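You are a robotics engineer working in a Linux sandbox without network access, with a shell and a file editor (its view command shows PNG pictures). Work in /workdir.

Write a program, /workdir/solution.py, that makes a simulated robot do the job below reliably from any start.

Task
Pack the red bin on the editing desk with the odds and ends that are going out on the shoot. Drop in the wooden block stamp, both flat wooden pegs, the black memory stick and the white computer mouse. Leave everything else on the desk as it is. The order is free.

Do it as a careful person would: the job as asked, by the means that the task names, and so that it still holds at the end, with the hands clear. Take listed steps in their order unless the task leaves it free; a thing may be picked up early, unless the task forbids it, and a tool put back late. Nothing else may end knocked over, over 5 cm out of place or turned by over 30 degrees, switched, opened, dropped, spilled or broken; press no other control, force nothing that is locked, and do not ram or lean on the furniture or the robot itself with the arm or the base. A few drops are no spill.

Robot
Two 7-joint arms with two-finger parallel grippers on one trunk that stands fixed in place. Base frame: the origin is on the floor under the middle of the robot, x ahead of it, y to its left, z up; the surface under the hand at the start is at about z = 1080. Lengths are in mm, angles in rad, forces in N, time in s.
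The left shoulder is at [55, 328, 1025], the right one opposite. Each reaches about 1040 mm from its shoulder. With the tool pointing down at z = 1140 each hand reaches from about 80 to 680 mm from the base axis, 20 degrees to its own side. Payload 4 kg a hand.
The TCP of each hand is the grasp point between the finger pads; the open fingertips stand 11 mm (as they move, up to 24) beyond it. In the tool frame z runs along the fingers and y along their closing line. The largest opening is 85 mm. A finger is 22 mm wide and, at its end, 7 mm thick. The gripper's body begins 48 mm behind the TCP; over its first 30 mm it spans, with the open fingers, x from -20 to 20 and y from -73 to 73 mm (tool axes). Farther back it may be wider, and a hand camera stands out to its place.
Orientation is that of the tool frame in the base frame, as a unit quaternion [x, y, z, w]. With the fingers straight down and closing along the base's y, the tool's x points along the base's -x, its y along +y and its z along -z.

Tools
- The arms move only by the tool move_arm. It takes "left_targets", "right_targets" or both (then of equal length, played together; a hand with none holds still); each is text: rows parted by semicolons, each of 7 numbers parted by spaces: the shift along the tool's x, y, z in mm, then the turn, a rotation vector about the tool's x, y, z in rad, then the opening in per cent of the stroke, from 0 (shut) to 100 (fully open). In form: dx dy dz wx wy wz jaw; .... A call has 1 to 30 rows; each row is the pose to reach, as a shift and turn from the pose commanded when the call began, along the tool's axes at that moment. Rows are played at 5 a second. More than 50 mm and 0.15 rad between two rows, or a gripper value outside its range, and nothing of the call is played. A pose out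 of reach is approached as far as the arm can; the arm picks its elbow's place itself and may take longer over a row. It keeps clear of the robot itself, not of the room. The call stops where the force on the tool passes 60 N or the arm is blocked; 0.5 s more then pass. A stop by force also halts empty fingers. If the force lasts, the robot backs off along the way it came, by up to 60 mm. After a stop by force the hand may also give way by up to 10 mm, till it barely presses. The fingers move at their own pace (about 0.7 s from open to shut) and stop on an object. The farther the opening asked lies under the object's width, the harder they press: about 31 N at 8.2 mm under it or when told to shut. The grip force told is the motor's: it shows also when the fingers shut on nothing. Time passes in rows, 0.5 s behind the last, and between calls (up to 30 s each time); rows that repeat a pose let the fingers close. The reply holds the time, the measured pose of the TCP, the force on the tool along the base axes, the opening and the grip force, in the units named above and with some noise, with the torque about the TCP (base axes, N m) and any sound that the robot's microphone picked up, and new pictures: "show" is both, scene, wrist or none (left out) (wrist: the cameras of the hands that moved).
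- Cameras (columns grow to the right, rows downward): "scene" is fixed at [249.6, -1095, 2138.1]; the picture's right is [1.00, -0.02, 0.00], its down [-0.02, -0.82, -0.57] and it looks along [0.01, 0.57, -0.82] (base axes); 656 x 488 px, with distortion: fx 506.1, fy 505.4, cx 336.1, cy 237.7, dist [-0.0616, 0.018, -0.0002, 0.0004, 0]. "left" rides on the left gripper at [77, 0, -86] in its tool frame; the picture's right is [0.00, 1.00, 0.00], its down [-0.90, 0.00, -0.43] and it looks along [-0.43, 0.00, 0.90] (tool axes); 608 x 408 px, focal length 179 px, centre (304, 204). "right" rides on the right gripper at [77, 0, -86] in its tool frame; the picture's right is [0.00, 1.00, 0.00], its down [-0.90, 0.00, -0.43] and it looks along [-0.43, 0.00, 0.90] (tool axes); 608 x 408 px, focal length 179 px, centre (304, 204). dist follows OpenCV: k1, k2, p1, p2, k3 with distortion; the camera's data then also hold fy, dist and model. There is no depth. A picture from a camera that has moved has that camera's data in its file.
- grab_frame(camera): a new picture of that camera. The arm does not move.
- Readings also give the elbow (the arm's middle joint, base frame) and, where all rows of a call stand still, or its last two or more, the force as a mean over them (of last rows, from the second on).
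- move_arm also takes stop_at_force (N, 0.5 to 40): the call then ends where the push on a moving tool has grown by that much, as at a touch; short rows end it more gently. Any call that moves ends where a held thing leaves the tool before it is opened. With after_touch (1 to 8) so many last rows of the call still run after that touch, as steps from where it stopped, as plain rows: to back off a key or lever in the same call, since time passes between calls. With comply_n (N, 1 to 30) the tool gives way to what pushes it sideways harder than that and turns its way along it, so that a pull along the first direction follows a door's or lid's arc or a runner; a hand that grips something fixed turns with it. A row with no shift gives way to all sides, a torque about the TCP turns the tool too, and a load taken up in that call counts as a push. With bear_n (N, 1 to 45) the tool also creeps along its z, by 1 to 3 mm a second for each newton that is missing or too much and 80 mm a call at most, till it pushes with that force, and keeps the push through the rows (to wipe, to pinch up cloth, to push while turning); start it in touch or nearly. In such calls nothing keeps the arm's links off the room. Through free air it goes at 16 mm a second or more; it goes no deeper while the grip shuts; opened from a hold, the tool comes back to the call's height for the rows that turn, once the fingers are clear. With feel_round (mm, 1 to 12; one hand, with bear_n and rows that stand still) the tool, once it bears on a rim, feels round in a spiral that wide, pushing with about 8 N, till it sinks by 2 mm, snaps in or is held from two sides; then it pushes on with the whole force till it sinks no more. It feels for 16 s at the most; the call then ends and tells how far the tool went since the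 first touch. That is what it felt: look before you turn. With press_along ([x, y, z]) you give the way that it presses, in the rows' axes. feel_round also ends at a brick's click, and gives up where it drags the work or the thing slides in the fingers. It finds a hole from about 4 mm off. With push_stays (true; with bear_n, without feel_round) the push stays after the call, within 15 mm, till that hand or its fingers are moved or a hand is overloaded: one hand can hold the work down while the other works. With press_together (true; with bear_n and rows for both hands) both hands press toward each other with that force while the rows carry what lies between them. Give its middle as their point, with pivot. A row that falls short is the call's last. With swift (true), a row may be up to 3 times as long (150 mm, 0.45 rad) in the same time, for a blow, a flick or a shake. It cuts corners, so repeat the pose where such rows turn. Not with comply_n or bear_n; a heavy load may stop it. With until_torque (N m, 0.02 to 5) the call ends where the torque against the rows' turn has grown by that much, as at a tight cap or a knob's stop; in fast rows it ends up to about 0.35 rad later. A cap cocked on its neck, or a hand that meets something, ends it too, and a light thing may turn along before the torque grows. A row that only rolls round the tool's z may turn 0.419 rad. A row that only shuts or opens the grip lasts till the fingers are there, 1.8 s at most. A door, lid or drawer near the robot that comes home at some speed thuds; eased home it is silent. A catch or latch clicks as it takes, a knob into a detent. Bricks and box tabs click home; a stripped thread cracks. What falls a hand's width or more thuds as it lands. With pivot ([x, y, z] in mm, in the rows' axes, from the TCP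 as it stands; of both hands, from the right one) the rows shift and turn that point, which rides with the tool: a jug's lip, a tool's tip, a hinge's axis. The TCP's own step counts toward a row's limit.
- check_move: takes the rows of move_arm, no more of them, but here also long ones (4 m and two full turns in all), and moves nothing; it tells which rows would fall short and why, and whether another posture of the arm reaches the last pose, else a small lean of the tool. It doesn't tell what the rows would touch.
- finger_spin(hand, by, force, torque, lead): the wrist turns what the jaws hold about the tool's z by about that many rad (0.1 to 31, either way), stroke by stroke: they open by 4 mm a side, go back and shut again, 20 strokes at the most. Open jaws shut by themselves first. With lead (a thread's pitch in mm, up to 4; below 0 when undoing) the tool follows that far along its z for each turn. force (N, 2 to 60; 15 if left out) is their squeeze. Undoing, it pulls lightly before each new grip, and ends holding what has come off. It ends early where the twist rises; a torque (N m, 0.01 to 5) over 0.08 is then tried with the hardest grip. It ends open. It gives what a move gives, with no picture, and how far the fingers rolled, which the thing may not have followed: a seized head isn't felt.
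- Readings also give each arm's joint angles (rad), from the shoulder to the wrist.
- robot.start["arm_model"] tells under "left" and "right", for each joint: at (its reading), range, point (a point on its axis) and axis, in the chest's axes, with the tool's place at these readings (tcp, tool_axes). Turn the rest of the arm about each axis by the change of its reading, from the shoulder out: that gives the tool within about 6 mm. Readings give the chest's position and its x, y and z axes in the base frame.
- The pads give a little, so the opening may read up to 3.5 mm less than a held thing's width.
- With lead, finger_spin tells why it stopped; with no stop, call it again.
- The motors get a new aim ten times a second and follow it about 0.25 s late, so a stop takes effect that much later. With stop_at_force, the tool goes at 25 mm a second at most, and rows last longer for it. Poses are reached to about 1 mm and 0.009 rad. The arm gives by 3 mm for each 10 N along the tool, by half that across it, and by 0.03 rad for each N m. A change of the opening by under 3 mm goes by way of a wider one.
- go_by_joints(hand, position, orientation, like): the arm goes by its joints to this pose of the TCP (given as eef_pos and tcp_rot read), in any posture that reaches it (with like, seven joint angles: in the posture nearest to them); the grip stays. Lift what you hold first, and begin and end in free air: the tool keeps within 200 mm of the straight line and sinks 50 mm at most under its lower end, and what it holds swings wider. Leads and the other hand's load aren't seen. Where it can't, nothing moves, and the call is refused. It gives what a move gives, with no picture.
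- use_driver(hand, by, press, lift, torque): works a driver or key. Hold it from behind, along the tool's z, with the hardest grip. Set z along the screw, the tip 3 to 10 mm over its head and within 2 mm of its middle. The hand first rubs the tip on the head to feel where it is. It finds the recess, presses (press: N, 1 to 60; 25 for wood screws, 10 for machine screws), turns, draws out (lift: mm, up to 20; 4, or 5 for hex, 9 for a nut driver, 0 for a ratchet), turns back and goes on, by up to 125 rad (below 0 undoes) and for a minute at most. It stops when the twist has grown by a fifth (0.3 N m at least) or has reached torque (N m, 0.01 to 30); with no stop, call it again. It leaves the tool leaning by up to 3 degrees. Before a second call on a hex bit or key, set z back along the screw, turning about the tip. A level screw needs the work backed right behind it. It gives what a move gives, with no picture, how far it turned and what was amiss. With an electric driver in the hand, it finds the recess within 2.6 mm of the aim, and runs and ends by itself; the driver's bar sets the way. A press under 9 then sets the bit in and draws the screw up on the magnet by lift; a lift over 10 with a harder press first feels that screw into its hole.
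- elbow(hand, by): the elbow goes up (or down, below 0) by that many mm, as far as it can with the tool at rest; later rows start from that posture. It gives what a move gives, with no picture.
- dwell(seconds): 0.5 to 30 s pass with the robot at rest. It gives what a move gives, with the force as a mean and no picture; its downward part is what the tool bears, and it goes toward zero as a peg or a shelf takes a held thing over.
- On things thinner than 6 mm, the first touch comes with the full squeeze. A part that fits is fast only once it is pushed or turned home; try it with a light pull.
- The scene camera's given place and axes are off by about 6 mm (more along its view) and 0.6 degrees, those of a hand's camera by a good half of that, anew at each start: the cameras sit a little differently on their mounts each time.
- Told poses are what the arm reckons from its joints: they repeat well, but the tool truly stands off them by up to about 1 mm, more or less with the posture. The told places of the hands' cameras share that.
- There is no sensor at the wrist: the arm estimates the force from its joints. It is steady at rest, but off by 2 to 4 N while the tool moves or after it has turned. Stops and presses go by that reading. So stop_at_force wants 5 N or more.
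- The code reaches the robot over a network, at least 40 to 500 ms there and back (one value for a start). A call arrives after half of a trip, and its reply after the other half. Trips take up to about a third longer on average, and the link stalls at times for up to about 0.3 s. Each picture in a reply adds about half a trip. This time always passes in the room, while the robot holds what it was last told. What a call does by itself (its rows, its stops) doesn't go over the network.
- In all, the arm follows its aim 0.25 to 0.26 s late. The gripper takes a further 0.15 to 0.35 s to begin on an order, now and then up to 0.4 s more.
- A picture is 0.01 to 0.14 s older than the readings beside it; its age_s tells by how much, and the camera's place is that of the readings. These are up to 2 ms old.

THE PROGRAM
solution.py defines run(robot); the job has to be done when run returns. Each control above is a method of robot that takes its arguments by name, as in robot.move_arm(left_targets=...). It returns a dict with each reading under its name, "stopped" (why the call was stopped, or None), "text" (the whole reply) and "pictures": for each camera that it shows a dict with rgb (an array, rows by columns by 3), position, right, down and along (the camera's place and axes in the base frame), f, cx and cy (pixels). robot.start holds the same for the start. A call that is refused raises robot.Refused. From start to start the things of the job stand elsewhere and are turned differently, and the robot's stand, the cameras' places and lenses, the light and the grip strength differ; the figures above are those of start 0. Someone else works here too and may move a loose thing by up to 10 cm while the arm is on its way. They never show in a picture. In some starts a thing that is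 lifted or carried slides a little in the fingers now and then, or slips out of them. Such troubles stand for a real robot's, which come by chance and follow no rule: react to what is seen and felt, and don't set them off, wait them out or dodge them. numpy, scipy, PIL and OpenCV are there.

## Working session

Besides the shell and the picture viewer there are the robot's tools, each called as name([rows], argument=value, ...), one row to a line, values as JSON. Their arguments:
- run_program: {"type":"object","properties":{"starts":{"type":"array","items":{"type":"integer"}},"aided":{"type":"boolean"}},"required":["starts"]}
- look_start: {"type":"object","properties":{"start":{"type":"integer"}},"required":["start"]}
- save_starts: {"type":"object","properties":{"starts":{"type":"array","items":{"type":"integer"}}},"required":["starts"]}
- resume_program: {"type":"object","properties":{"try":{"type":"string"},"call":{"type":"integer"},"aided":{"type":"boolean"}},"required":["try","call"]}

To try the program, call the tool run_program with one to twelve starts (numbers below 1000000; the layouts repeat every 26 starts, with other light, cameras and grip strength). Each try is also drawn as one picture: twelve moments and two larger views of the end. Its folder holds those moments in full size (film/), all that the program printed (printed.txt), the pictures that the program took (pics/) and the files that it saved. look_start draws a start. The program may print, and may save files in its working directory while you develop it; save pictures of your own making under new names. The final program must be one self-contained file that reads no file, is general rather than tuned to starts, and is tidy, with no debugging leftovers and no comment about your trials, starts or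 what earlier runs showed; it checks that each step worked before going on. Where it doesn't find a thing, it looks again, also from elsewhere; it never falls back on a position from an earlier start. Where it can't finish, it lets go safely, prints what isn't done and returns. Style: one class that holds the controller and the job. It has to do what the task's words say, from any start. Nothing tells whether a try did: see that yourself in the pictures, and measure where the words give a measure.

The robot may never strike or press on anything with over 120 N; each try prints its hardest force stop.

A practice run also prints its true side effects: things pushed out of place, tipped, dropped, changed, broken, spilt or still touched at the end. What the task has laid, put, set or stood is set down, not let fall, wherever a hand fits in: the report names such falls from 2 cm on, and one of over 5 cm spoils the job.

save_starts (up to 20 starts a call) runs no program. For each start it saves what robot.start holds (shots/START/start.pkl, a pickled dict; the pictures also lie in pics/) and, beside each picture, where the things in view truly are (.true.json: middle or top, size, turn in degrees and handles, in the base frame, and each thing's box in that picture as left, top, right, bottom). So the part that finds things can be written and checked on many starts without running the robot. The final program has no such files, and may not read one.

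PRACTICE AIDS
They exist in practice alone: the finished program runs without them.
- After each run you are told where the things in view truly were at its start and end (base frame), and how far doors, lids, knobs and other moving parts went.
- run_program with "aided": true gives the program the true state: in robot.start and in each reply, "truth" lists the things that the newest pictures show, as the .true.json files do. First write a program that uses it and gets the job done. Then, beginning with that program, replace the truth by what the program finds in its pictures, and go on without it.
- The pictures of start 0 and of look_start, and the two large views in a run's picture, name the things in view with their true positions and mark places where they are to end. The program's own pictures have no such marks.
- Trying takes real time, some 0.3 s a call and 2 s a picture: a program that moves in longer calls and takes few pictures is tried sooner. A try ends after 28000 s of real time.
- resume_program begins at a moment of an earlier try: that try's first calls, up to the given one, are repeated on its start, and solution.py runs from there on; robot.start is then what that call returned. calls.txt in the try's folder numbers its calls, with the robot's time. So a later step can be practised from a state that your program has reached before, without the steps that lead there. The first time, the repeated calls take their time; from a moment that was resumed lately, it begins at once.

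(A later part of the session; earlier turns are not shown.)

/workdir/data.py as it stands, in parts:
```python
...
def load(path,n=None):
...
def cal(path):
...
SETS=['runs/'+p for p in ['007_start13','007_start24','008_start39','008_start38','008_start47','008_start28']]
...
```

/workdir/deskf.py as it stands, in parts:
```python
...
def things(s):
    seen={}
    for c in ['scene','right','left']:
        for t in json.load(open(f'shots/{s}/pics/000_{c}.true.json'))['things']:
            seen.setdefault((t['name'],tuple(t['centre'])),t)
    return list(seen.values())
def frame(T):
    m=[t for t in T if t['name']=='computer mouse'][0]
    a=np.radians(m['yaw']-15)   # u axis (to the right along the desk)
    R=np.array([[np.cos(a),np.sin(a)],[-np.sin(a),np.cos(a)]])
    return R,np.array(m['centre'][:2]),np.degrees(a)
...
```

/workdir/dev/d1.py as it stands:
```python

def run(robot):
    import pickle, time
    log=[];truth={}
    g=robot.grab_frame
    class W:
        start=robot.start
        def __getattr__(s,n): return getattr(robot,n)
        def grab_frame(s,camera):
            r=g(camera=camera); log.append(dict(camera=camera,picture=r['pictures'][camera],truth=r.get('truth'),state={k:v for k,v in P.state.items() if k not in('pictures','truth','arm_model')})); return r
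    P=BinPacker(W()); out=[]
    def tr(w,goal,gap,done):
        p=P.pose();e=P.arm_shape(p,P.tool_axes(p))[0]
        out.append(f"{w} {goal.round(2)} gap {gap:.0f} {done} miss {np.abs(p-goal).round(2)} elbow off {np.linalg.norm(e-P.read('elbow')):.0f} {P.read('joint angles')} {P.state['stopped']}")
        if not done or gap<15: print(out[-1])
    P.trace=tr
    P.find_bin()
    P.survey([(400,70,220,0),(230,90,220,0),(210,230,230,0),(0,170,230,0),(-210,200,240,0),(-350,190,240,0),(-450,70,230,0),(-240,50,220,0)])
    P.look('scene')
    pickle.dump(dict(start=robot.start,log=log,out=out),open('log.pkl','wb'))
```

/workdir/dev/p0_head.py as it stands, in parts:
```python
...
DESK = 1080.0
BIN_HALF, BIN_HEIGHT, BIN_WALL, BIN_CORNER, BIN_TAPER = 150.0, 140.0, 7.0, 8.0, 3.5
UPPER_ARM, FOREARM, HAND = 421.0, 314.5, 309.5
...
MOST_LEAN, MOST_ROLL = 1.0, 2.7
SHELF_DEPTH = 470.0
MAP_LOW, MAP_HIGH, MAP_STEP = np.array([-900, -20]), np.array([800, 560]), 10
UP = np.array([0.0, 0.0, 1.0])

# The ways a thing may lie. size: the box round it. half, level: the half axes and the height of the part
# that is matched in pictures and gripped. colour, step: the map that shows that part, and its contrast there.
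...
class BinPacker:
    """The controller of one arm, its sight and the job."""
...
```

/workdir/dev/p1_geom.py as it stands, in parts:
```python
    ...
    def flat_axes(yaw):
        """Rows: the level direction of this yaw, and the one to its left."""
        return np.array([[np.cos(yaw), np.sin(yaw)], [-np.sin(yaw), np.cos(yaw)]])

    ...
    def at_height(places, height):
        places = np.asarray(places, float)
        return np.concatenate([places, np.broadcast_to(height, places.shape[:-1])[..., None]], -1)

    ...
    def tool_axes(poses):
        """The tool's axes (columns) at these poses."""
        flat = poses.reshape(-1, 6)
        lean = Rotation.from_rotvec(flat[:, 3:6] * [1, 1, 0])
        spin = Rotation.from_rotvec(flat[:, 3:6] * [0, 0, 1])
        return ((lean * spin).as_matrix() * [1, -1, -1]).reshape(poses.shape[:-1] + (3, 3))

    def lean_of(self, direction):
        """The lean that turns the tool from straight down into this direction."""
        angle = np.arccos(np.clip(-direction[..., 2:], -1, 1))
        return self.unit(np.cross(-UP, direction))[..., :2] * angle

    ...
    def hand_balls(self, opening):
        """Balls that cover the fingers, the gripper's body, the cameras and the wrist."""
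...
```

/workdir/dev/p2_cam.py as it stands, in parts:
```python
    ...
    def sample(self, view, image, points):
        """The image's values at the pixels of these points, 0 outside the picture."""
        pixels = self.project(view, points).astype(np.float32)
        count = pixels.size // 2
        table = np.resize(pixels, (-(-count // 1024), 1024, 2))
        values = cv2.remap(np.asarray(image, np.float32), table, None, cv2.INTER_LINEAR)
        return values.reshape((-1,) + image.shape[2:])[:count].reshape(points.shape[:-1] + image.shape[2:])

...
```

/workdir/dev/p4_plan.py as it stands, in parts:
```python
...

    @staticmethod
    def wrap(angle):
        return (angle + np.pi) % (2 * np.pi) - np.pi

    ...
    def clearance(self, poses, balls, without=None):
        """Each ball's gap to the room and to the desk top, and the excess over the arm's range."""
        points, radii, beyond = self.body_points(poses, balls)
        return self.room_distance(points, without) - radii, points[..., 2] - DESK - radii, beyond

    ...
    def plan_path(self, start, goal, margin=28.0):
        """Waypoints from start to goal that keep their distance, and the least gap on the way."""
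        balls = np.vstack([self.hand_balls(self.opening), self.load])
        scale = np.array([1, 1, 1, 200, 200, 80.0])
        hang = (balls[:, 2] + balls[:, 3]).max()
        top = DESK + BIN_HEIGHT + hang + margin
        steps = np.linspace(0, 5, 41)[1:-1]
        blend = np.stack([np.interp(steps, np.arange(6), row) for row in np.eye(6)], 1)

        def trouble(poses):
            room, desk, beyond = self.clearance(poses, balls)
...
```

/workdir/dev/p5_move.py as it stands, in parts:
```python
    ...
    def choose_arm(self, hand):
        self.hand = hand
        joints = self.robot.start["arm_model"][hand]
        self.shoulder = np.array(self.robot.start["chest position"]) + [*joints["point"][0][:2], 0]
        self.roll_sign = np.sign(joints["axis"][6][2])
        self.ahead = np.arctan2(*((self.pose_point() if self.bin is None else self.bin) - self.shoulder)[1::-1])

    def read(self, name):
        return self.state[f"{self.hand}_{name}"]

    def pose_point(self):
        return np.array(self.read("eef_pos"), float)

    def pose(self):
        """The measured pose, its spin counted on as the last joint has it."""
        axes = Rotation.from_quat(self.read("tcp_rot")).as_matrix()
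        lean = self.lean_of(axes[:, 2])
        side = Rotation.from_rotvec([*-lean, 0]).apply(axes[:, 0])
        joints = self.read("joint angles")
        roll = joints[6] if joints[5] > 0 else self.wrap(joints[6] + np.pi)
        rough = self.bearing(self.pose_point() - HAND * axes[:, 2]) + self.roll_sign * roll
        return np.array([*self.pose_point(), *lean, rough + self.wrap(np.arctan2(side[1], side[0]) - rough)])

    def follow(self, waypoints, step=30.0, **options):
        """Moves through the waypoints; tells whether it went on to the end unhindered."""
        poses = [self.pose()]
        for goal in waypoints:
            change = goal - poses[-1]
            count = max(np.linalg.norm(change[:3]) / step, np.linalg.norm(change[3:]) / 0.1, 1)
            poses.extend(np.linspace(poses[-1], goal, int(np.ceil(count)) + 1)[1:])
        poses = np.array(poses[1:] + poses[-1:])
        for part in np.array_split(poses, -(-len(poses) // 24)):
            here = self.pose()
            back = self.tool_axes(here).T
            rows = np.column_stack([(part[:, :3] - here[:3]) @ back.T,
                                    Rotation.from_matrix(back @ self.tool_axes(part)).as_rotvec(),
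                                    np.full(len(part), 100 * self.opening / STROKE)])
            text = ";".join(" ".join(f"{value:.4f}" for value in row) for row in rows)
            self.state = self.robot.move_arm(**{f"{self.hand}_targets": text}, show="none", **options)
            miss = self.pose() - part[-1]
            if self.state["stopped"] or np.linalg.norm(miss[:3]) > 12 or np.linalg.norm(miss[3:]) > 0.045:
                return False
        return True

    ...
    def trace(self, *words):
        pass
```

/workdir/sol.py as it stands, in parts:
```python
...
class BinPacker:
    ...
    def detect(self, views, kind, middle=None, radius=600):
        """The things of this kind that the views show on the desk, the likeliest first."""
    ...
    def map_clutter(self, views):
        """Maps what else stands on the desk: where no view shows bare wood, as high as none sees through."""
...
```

View /workdir/v/a.png

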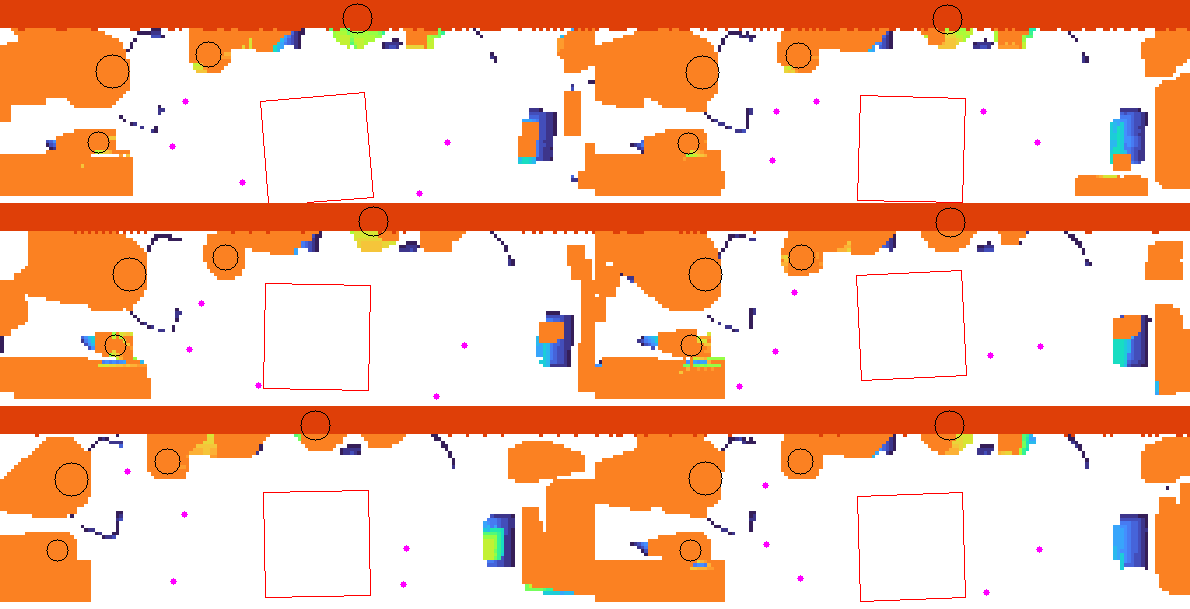

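```bash
cd /workdir && cat runs/008_start38/calls.txt | cut -c1-220 | head -8; grep -rn "stopped" runs/006_start0/printed.txt | head -3; cut -c1-400 runs/006_start0/printed.txt | head -30; python3 - <<'E'
import sys;sys.path.insert(0,'/workdir')
from deskf import *
print([t for t in things(0) if t['name'] in('outgoing bin','computer mouse','wooden peg')][:3])
E
```

```text
1 1.9 s move_arm
2 6.7 s move_arm
3 11.0 s move_arm
4 15.2 s move_arm
5 22.2 s go_by_joints
6 22.5 s grab_frame
7 23.0 s grab_frame
8 28.1 s move_arm
15:STOP stopped in row 15 (right hand): the force on the tool changed by as much as was asked; the commanded pose now lies on the row's line, as far along as the tool got
21:STOP stopped in row 12 (right hand): the force on the tool changed by as much as was asked; the commanded pose now lies on the row's line, as far along as the tool got
27:STOP stopped in row 10 (right hand): the force on the tool changed by as much as was asked; the commanded pose now lies on the row's line, as far along as the tool got
right [ 484.7 -226.7 1228.5] err 0.3 0.002 [-0.068, 0.41, -0.625, 0.812, 0.258, 1.979, 2.73] [224.0, -348.1, 1412.0] 85.2
right [ 400.7 -199.7 1230.3] err 0.8 0.004 [0.159, 0.175, -0.272, 1.079, 0.049, 1.899, -0.044] [131.0, -324.0, 1439.2] 85.2
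[360.2, 140.0, 1199.8] [-0.499, 0.501, -0.499, -0.501]
right [ 360.5  -59.7 1199.2] err 1.0 0.004 [0.504, 0.257, -0.337, 1.084, 0.089, 1.815, -0.812] [154.9, -284.0, 1432.0] 85.2
right [ 360.   -59.8 1199.8] err 0.3 0.007 [0.344, 0.281, -0.586, 1.079, 0.157, 1.82, 0.695] [169.1, -298.0, 1429.9] 85.2
right [ 360.   -60.1 1200.2] err 0.2 0.005 [0.351, 0.286, -0.586, 1.072, 0.166, 1.829, 0.698] [170.2, -296.2, 1429.0] 51.2
right [ 360.   -60.  1200.2] err 0.2 0.005 [0.351, 0.286, -0.586, 1.072, 0.166, 1.829, 0.698] [170.9, -295.9, 1429.1] 25.2
right [ 360.   -60.1 1200.2] err 0.2 0.005 [0.342, 0.281, -0.586, 1.079, 0.157, 1.82, 0.703] [169.0, -298.1, 1430.1] 0.0
right [ 359.8  -59.9 1199.7] err 0.4 0.009 [0.161, 0.351, -0.932, 1.068, 0.283, 1.848, 2.155] [198.8, -315.9, 1422.0] 0.0
right [ 360.4  -59.6 1199.7] err 0.6 0.003 [0.346, 0.288, -0.593, 1.072, 0.168, 1.829, 0.695] [171.9, -297.0, 1429.1] 0.0
right [ 359.8  -60.  1200. ] err 0.2 0.003 [0.513, 0.253, -0.321, 1.084, 0.084, 1.815, -0.805] [153.1, -284.0, 1433.1] 0.0
right [ 359.9  -60.2 1199.9] err 0.2 0.007 [0.672, 0.234, -0.08, 1.096, 0.019, 1.806, -2.321] [139.0, -274.1, 1433.9] 84.8
right [ 560.1 -270.8 1149.8] err 0.8 0.004 [0.033, 0.494, -0.171, 0.88, 0.08, 1.777, -0.168] [259.0, -329.1, 1396.1] 84.8
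right [ 559.7 -269.2 1115.3] err 0.9 0.003 [0.028, 0.475, -0.171, 1.023, 0.08, 1.648, -0.175] [251.9, -330.0, 1399.1] 84.8
STOP stopped in row 15 (right hand): the force on the tool changed by as much as was asked; the commanded pose now lies on the row's line, as far along as the tool got
right [ 560.5 -269.8 1090.2] err 5.2 0.002 [0.023, 0.475, -0.171, 1.105, 0.079, 1.567, -0.175] [251.0, -331.3, 1400.2] 85.2
[-1.5, 0.3, 3.2] [560.5, -269.8, 1090.2]
[-1.2, 0.3, 2.7] [560.5, -269.7, 1090.2] 85.2
right [ 558.5 -270.7 1114.9] err 1.7 0.002 [0.026, 0.475, -0.168, 1.025, 0.077, 1.649, -0.171] [251.1, -330.0, 1400.1] 84.8
right [ 560.8 -269.7 1114.6] err 0.9 0.002 [0.03, 0.482, -0.168, 1.014, 0.077, 1.655, -0.173] [254.0, -330.0, 1397.9] 60.0
STOP stopped in row 12 (right hand): the force on the tool changed by as much as was asked; the commanded pose now lies on the row's line, as far along as the tool got
right [ 560.2 -269.8 1097.9] err 12.9 0.002 [0.026, 0.475, -0.168, 1.079, 0.077, 1.593, -0.175] [250.8, -330.2, 1399.9] 60.0
[0.0, -0.3, 0.5] [560.2, -269.8, 1097.9]
[0.1, -0.5, 0.2] [560.2, -269.8, 1097.9] 60.0
right [ 559.8 -269.9 1114.9] err 0.2 0.002 [0.03, 0.475, -0.166, 1.025, 0.077, 1.646, -0.171] [252.1, -330.1, 1398.9] 60.0
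right [ 559.9 -270.  1114.8] err 0.2 0.002 [0.03, 0.475, -0.166, 1.025, 0.077, 1.646, -0.171] [252.1, -330.1, 1398.9] 42.8
STOP stopped in row 10 (right hand): the force on the tool changed by as much as was asked; the commanded pose now lies on the row's line, as far along as the tool got
right [ 560.  -270.  1101.3] err 16.3 0.008 [0.028, 0.482, -0.164, 1.058, 0.075, 1.616, -0.173] [254.0, -330.0, 1398.1] 42.8
[-0.4, 0.0, 2.9] [560.0, -270.0, 1101.3]
[-0.2, -0.1, 2.5] [560.2, -269.9, 1101.2] 42.8
[{'name': 'outgoing bin', 'centre': [447.0, -544.0, 1150.0], 'size': [300.0, 300.0, 140.0], 'yaw': 56.0, 'tilt': 0, 'foot_top_z': [1080.0, 1220.0], 'box': [327, 195, 513, 383]}, {'name': 'wooden peg', 'centre': [595.0, -158.0, 1083.0], 'size': [74.0, 10.0, 6.0], 'yaw': 138.0, 'tilt': 0, 'foot_top_z': [1080.0, 1086.0], 'box': [440, 168, 464, 183]}, {'name': 'wooden peg', 'centre': [322.0, -738.0, 1083.0], 'size': [74.0, 10.0, 6.0], 'yaw': 174.0, 'tilt': 0, 'foot_top_z': [1080.0, 1086.0], 'box': [347, 378, 382, 383]}]
```

```bash
cd /workdir && python3 - <<'E'
s=open('dev/p4_plan.py').read()
s=s.replace("balls = np.vstack([self.hand_balls(self.opening), self.load])","balls = np.vstack([self.hand_balls(max(self.opening, self.read(\"opening\"))), self.load])")
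s+='''    # ------------------------------------------------------------------ gripping and setting down

    def best_choice(self, cost, low, high):
        """The numbers between low and high that cost least, by random search round the best so far."""
        low, high = np.array(low, float), np.array(high, float)
        choices = self.random.uniform(low, high, (500, len(low)))
        for spread in (0.12, 0.07, 0.04, 0.02, 0.01):
            best = choices[np.argsort(cost(choices))[:12]]
            near = np.repeat(best, 12, 0) + self.random.normal(size=(144, len(low))) * spread * (high - low)
            choices = np.vstack([best, np.clip(near, low, high)])
        costs = cost(choices)
        return choices[costs.argmin()], costs.min()

    def heading_poses(self, heading, tilt, pitch, place):
        """Poses at the origin, tool x toward `heading`, tips pitched that way and tilted round it."""
        lean = (tilt - 1j * pitch) * np.exp(1j * heading)
        bearing = self.bearing(place)
        return np.column_stack([np.zeros((len(lean), 3)), lean.real, lean.imag,
                                bearing + self.wrap(heading - bearing)])

    def way_in(self, poses, slant, height):
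        """For each pose: one `height` above it, drawn back along the tool by `slant`; one just above; itself."""
        along = self.tool_axes(poses)[..., 2]
        back = UP + slant[:, None] * (along / along[:, 2:] - UP)
        lifts = np.stack([LAST_STEP * UP + (height - LAST_STEP) * back, LAST_STEP * UP + 0 * back, 0 * back])
        return poses + np.concatenate([lifts, 0 * lifts], -1)

    def way_cost(self, ways, balls, without=None):
        """The cost of coming too near to anything, or to the arm's limits, on these ways in."""
        room, desk, beyond = self.clearance(np.stack([ways[0], (ways[0] + ways[1]) / 2, ways[2]]), balls, without)
        gap = np.minimum(room.min(-1), desk[..., PADS:len(balls) - len(self.load)].min(-1) + 5).min(0)
        return (np.maximum(22 - gap, 0) / 8) ** 2 + 3 * np.maximum(7 - gap, 0) + beyond.max(0), gap

    def grip_ways(self, thing, style, choices):
        """The ways in for choices of (end for end, twist, pitch, tilt, shift along the thing, slant)."""
        flip, twist, pitch, tilt, shift, slant = choices.T
        heading = thing.yaw + style.turn + np.pi * (flip > 0.5) + twist
        poses = self.heading_poses(heading, tilt, pitch, thing.place)
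        hold = min(thing.level - TIP_GAP, 22)
        steep = np.tan(np.abs(pitch) + 1e-6)
        ahead = (np.minimum(hold / steep, 22 / np.cos(pitch) - hold * steep) - hold * steep) / 2
        side = np.where(pitch < 0, -1, 1)
        corner = (complex(*thing.place) + shift * np.exp(1j * (heading - twist))
                  - side * ahead * np.exp(1j * heading))
        axes = self.tool_axes(poses)
        height = DESK + thing.level - hold + (style.opening / 2 + 7) * np.abs(axes[:, 2, 1])
        poses[:, :3] = (np.column_stack([corner.real, corner.imag, height]) + 11 * side[:, None] * axes[..., 0]
                        - self.tip_length(style.width) * axes[..., 2])
        poses[:, :2] += (hold * axes[:, 2, 1])[:, None] * axes[:, :2, 1] * -1
        return self.way_in(poses, slant, HOVER - thing.level + hold)

    def plan_grip(self, thing):
        """The best way to take the thing: its style, choice of numbers, least gap and cost."""
        grips = []
        for style in thing.styles:
            balls = self.hand_balls(style.opening)

            def cost(choices):
                _, twist, pitch, tilt, shift, slant = choices.T
                ways = self.grip_ways(thing, style, choices)
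                roll = ways[2, :, 5] - self.bearing(thing.place)
                return (self.way_cost(ways, balls, thing)[0] + style.cost + 3 * pitch ** 2 + 150 * tilt ** 2
                        + (twist / 0.4) ** 2 * (style.twist < 1.5) + (shift / 8) ** 2 + 0.08 * roll ** 2
                        + 0.2 * (slant - 0.5) ** 2)

            span = np.array([style.twist, 0.9, style.tilt, style.shift])
            choice, value = self.best_choice(cost, [0, *-span, 0], [1, *span, 1])
            gap = self.way_cost(self.grip_ways(thing, style, choice[None]), balls, thing)[1][0]
            grips.append(Record(style=style, choice=choice, gap=gap, cost=value))
        return min(grips, key=lambda grip: grip.cost)

    def load_balls(self, thing):
        """Balls (in tool axes) that fill the box round a thing that the hand holds where it lies."""
        size = np.array(thing.size, float)
        radius = size.min() / 2
        lines = [np.linspace(radius, side - radius, int(np.ceil(side / radius / 2.01))) for side in size]
        grid = np.array(list(itertools.product(*lines))) - size * [0.5, 0.5, 0]
        points = self.at_height(thing.place + grid[:, :2] @ self.flat_axes(thing.yaw), DESK + grid[:, 2])
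        pose = self.pose()
        return np.column_stack([(points - pose[:3]) @ self.tool_axes(pose), np.full(len(points), radius)])

    def plan_setting(self, thing, taken, view=None):
        """The way in that sets the held thing down on free floor in the bin, about as level as it lay
        at the pose `taken`; and the thing as it will lie there."""
        balls = np.vstack([self.hand_balls(thing.release), self.load])
        held = self.tool_axes(taken)
        feet = np.vstack([balls[:PADS], self.load])

        def ways_of(choices):
            turned = (Rotation.from_rotvec(choices[:, 3:6] * [1, 1, 0])
                      * Rotation.from_rotvec(choices[:, 2:3] * UP)).as_matrix() @ held
            spots = self.bin[:2] + choices[:, :2] @ self.flat_axes(self.bin[2])
            poses = self.poses_of(turned, self.bearing(spots))
            points = feet[:, :3] @ np.swapaxes(turned, -1, -2)
            poses[:, :2] = spots - points[:, PADS:, :2].mean(1)
            poses[:, 2] = DESK + BIN_FLOOR - (points[..., 2] - feet[:, 3]).min(1)
            return self.way_in(poses, choices[:, 5], HOVER), spots, points + poses[:, None, :3]

        def cost(choices):
            ways, spots, points = ways_of(choices)
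            roll = ways[2, :, 5] - self.bearing(spots)
            value = (self.way_cost(ways, balls)[0] + (choices[:, 3:5] ** 2).sum(-1) / thing.tip ** 2
                     - np.linalg.norm(choices[:, :2], axis=-1) / 80 + 0.08 * roll ** 2)
            if view is not None:
                floor = self.at_height(points[..., :2], DESK + BIN_FLOOR)
                value += 8 * self.sample(view, view.clear & ~view.red, floor).mean(-1)
            return value

        span = np.array([115, 115, np.pi, thing.tip, thing.tip])
        choice, _ = self.best_choice(cost, [*-span, 0], [*span, 1])
        ways, spots, _ = ways_of(choice[None])
        self.trace("setting", choice.round(2), self.way_cost(ways, balls)[1].round())
        return ways[:, 0], Record(**{**vars(thing), "place": spots[0], "yaw": thing.yaw + choice[2]})

'''
open('dev/p4_plan.py','w').write(s)

s=open('dev/p1_geom.py').read()
s=s.replace('''    @staticmethod
    def tip_length''','''    def poses_of(self, axes, rough):
        """The poses at the origin that have these tool axes, their spins within half a turn of `rough`."""
        lean = self.lean_of(axes[..., 2])
        side = Rotation.from_rotvec(self.at_height(-lean, 0)).apply(np.array(axes[..., 0]))
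        spin = rough + self.wrap(np.arctan2(side[..., 1], side[..., 0]) - rough)
        return np.concatenate([0 * side, self.at_height(lean, spin)], -1)

    @staticmethod
    def tip_length''')
open('dev/p1_geom.py','w').write(s)

s=open('dev/p5_move.py').read()
a=s.index('        lean = self.lean_of(axes[:, 2])');b=s.index('    def follow')
s=s[:a]+'''        joints = self.read("joint angles")
        roll = joints[6] if joints[5] > 0 else self.wrap(joints[6] + np.pi)
        rough = self.bearing(self.pose_point() - HAND * axes[:, 2]) + self.roll_sign * roll
        return self.poses_of(axes, rough) + [*self.pose_point(), 0, 0, 0]

'''+s[b:]
open('dev/p5_move.py','w').write(s)

s=open('dev/p0_head.py').read()
a=s.index('# The ways a thing');b=s.index('WANTED')
s=s[:a]+'''

def style(opening, width, twist, tilt, shift, turn=0.0, cost=0.0):
    return Record(**locals())


# The ways a thing may lie. size: the box round it. half, level: the half axes and the height of the part
# that is matched in pictures and gripped. colour, step: the map that shows that part, and its contrast there.
# block: a second part, `away` from the first. tip: how far from level it may be set down.
STAMP = dict(name="stamp", round=True, colour="pale", step=0.08)
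BLOCK = dict(round=False, colour="pale", step=0.08)
KINDS = [
    Record(**STAMP, size=(64, 34, 78), half=(16, 16, 16), level=61, tip=0.06,
           block=Record(**BLOCK, half=(31, 16, 7), level=10, away=0), styles=[style(62, 31, 1.6, 0.2, 0)]),
    Record(**STAMP, size=(124, 62, 32), half=(18, 16, 16), level=16, tip=0.1,
           block=Record(**BLOCK, half=(8, 31, 16), level=16, away=52), styles=[style(58, 31, 0.8, 0.12, 0)]),
    Record(name="peg", round=False, colour="pale", step=0.15, size=(74, 10, 13), half=(37, 4.6, 4), level=7,
           tip=0.25, block=None, styles=[style(40, 10, 0.4, 0.14, 18), style(56, 10, 0.8, 0.1, 8, cost=0.5),
                                         style(85, 74, 0.05, 0.04, 0, np.pi / 2, 8)]),
    Record(name="stick", round=False, colour="dark", step=0.3, size=(68, 18, 9), half=(19.5, 8.5, 4), level=4,
           tip=0.25, block=None, styles=[style(46, 18, 0.4, 0.08, 6), style(62, 18, 0.75, 0.06, 3, cost=0.5),
                                         style(85, 55, 0.15, 0.03, 0, np.pi / 2, 5)]),
    Record(name="mouse", round=True, colour="white", step=0.25, size=(112, 62, 29), half=(56, 31, 15), level=12,
           tip=0.12, block=None, styles=[style(85, 60, 0.25, 0.08, 4)]),
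]
'''+s[b:]
s=s.replace("BIN_HALF, BIN_HEIGHT, BIN_WALL, BIN_CORNER, BIN_TAPER = 150.0, 140.0, 7.0, 8.0, 3.5","BIN_HALF, BIN_HEIGHT, BIN_WALL, BIN_FLOOR, BIN_CORNER, BIN_TAPER = 150.0, 140.0, 7.0, 7.0, 8.0, 3.5")
s=s.replace("SHELF_DEPTH = 470.0","HOVER, LAST_STEP, TIP_GAP = 90.0, 16.0, 1.5\nPADS = 12\nSHELF_DEPTH = 470.0")
open('dev/p0_head.py','w').write(s)
E
./mk.sh dev/d1.py; cat > t_grip.py <<'E'
# grip + setting plans for all 26 layouts, true things, true-shaped clutter
from data import *
from deskf import things
import time,sys
NM={'archive stamp':0,'wooden peg':2,'memory stick':3,'computer mouse':4}
P0,W,S,T0=cal(SETS[3]);P0.things=[f for k in KINDS for f in P0.detect(W[:9],k)[:2] if f.score>.6];P0.map_clutter(W[:9]);R0,o0,_=frame(T0)
def setup(s):
    st=pickle.load(open(f'shots/{s}/start.pkl','rb'));P=BinPacker(types.SimpleNamespace(start=st));T=things(s);R,o,a=frame(T)
    b=[t for t in T if t['name']=='outgoing bin'][0];P.bin=np.array([*b['centre'][:2],np.radians(b['yaw'])]);P.choose_arm('left' if P.bin[1]>0 else 'right')
    P.desk_axes=P0.desk_axes@R0.T@R;P.desk_origin=(P0.desk_origin-o0)@R0.T@R+o;P.clutter=P0.clutter
    P.things=[Record(**vars(KINDS[NM[t['name']]]),place=np.array(t['centre'][:2]),yaw=np.radians(t['yaw']),score=1) for t in T if t['name'] in NM and not(t['name']=='memory stick' and (R@(t['centre'][:2]-o))[0]>-300)]
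    return P
if __name__=='__main__':
  for s in (map(int,sys.argv[1:]) if sys.argv[1:] else range(26)):
    P=setup(s);line=f'{s:2d}';t0=time.time()
    for t in P.things:
        g=P.plan_grip(t);c=g.choice
        line+=f" | {t.name} o{g.style.opening} c{g.cost:.1f} g{g.gap:.0f} "+(f"tw{c[1]:.1f} p{c[2]:.1f} t{c[3]:.2f}" if g.cost>3 else '')
    print(line,f'{time.time()-t0:.1f}s')
E
python3 t_grip.py
```

```text
 0 | stamp o62 c0.5 g21  | peg o40 c0.4 g21  | peg o40 c0.1 g22  | mouse o85 c0.0 g31  0.7s
 1 | stamp o62 c2.2 g18  | peg o40 c0.7 g21  | stick o46 c0.0 g26  | mouse o85 c0.0 g31  0.7s
 2 | stamp o62 c0.0 g58  | peg o40 c0.1 g25  | peg o40 c1.2 g16  | stick o46 c2.4 g22  | mouse o85 c0.6 g30  1.1s
 3 | stamp o62 c0.1 g23  | peg o40 c0.8 g17  | peg o40 c0.2 g25  | stick o46 c0.1 g22  | mouse o85 c0.2 g31  1.1s
 4 | stamp o62 c0.0 g22  | peg o40 c0.1 g25  | peg o40 c0.4 g25  | stick o46 c0.1 g25  | mouse o85 c0.4 g31  1.1s
 5 | stamp o62 c0.2 g22  | peg o40 c1.4 g20  | peg o40 c0.1 g21  | stick o46 c0.2 g21  | mouse o85 c0.0 g31  1.2s
 6 | stamp o62 c0.1 g66  | peg o40 c0.1 g25  | stick o46 c1.7 g17  | mouse o85 c0.0 g31  0.7s
 7 | stamp o62 c0.8 g28  | peg o40 c0.3 g25  | peg o40 c0.0 g25  | stick o46 c0.0 g25  | mouse o85 c0.0 g31  1.1s
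 8 | stamp o62 c0.3 g21  | peg o40 c1.0 g20  | peg o40 c0.1 g25  | stick o46 c0.1 g24  | mouse o85 c0.6 g30  1.1s
 9 | stamp o62 c0.5 g30  | peg o56 c4.7 g20 tw-0.6 p0.6 t-0.04 | peg o40 c0.1 g24  | stick o46 c0.3 g26  | mouse o85 c0.0 g31  1.1s
10 | stamp o62 c0.2 g64  | peg o40 c0.2 g25  | stick o46 c1.4 g17  | mouse o85 c0.0 g31  0.7s
11 | stamp o62 c0.0 g22  | peg o40 c0.4 g21  | peg o56 c11.8 g8 tw0.8 p-0.7 t-0.09 | stick o46 c0.6 g22  | mouse o85 c0.7 g21  1.1s
12 | stamp o62 c1.3 g21  | peg o40 c1.3 g21  | peg o40 c0.3 g22  | stick o46 c0.6 g26  | mouse o85 c0.0 g31  1.1s
13 | stamp o62 c0.0 g52  | peg o40 c1.2 g19  | peg o40 c0.1 g25  | stick o46 c0.0 g23  | mouse o85 c0.4 g26  1.1s
14 | stamp o62 c0.2 g37  | peg o56 c3.8 g15 tw0.5 p0.2 t-0.01 | stick o46 c1.0 g23  | mouse o85 c0.0 g31  0.7s
15 | stamp o62 c0.1 g52  | peg o40 c0.1 g25  | stick o46 c1.1 g21  | mouse o85 c0.0 g31  0.7s
16 | stamp o62 c0.5 g21  | peg o40 c0.6 g21  | stick o62 c5.3 g17 tw-0.6 p0.8 t-0.02 | mouse o85 c0.4 g31  0.7s
17 | stamp o62 c0.1 g28  | peg o40 c0.1 g25  | peg o40 c0.1 g25  | stick o46 c1.4 g19  | mouse o85 c0.0 g31  1.1s
18 | stamp o62 c0.1 g21  | peg o40 c1.1 g21  | peg o40 c0.1 g22  | stick o46 c0.4 g26  | mouse o85 c0.0 g31  1.1s
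19 | stamp o62 c0.3 g45  | peg o40 c0.0 g22  | peg o40 c0.1 g25  | stick o46 c0.2 g20  | mouse o85 c0.0 g31  1.1s
20 | stamp o62 c0.0 g42  | peg o40 c0.0 g25  | stick o46 c0.0 g25  | mouse o85 c0.0 g31  0.8s
21 | stamp o62 c0.2 g38  | peg o40 c0.0 g22  | stick o85 c7.1 g21 tw0.1 p0.8 t-0.00 | mouse o85 c0.0 g31  0.7s
22 | stamp o62 c0.0 g25  | peg o40 c0.8 g21  | stick o46 c0.1 g21  | mouse o85 c0.0 g31  0.7s
23 | stamp o62 c1.3 g15  | peg o40 c1.9 g24  | peg o40 c0.0 g25  | stick o46 c0.1 g26  | mouse o85 c0.0 g31  1.0s
24 | stamp o62 c0.1 g22  | peg o40 c0.1 g23  | peg o56 c11.3 g8 tw0.8 p0.7 t0.10 | stick o46 c0.0 g25  | mouse o85 c0.4 g31  1.0s
25 | stamp o62 c0.0 g22  | stick o46 c2.4 g15  | mouse o85 c0.4 g31  0.4s
```

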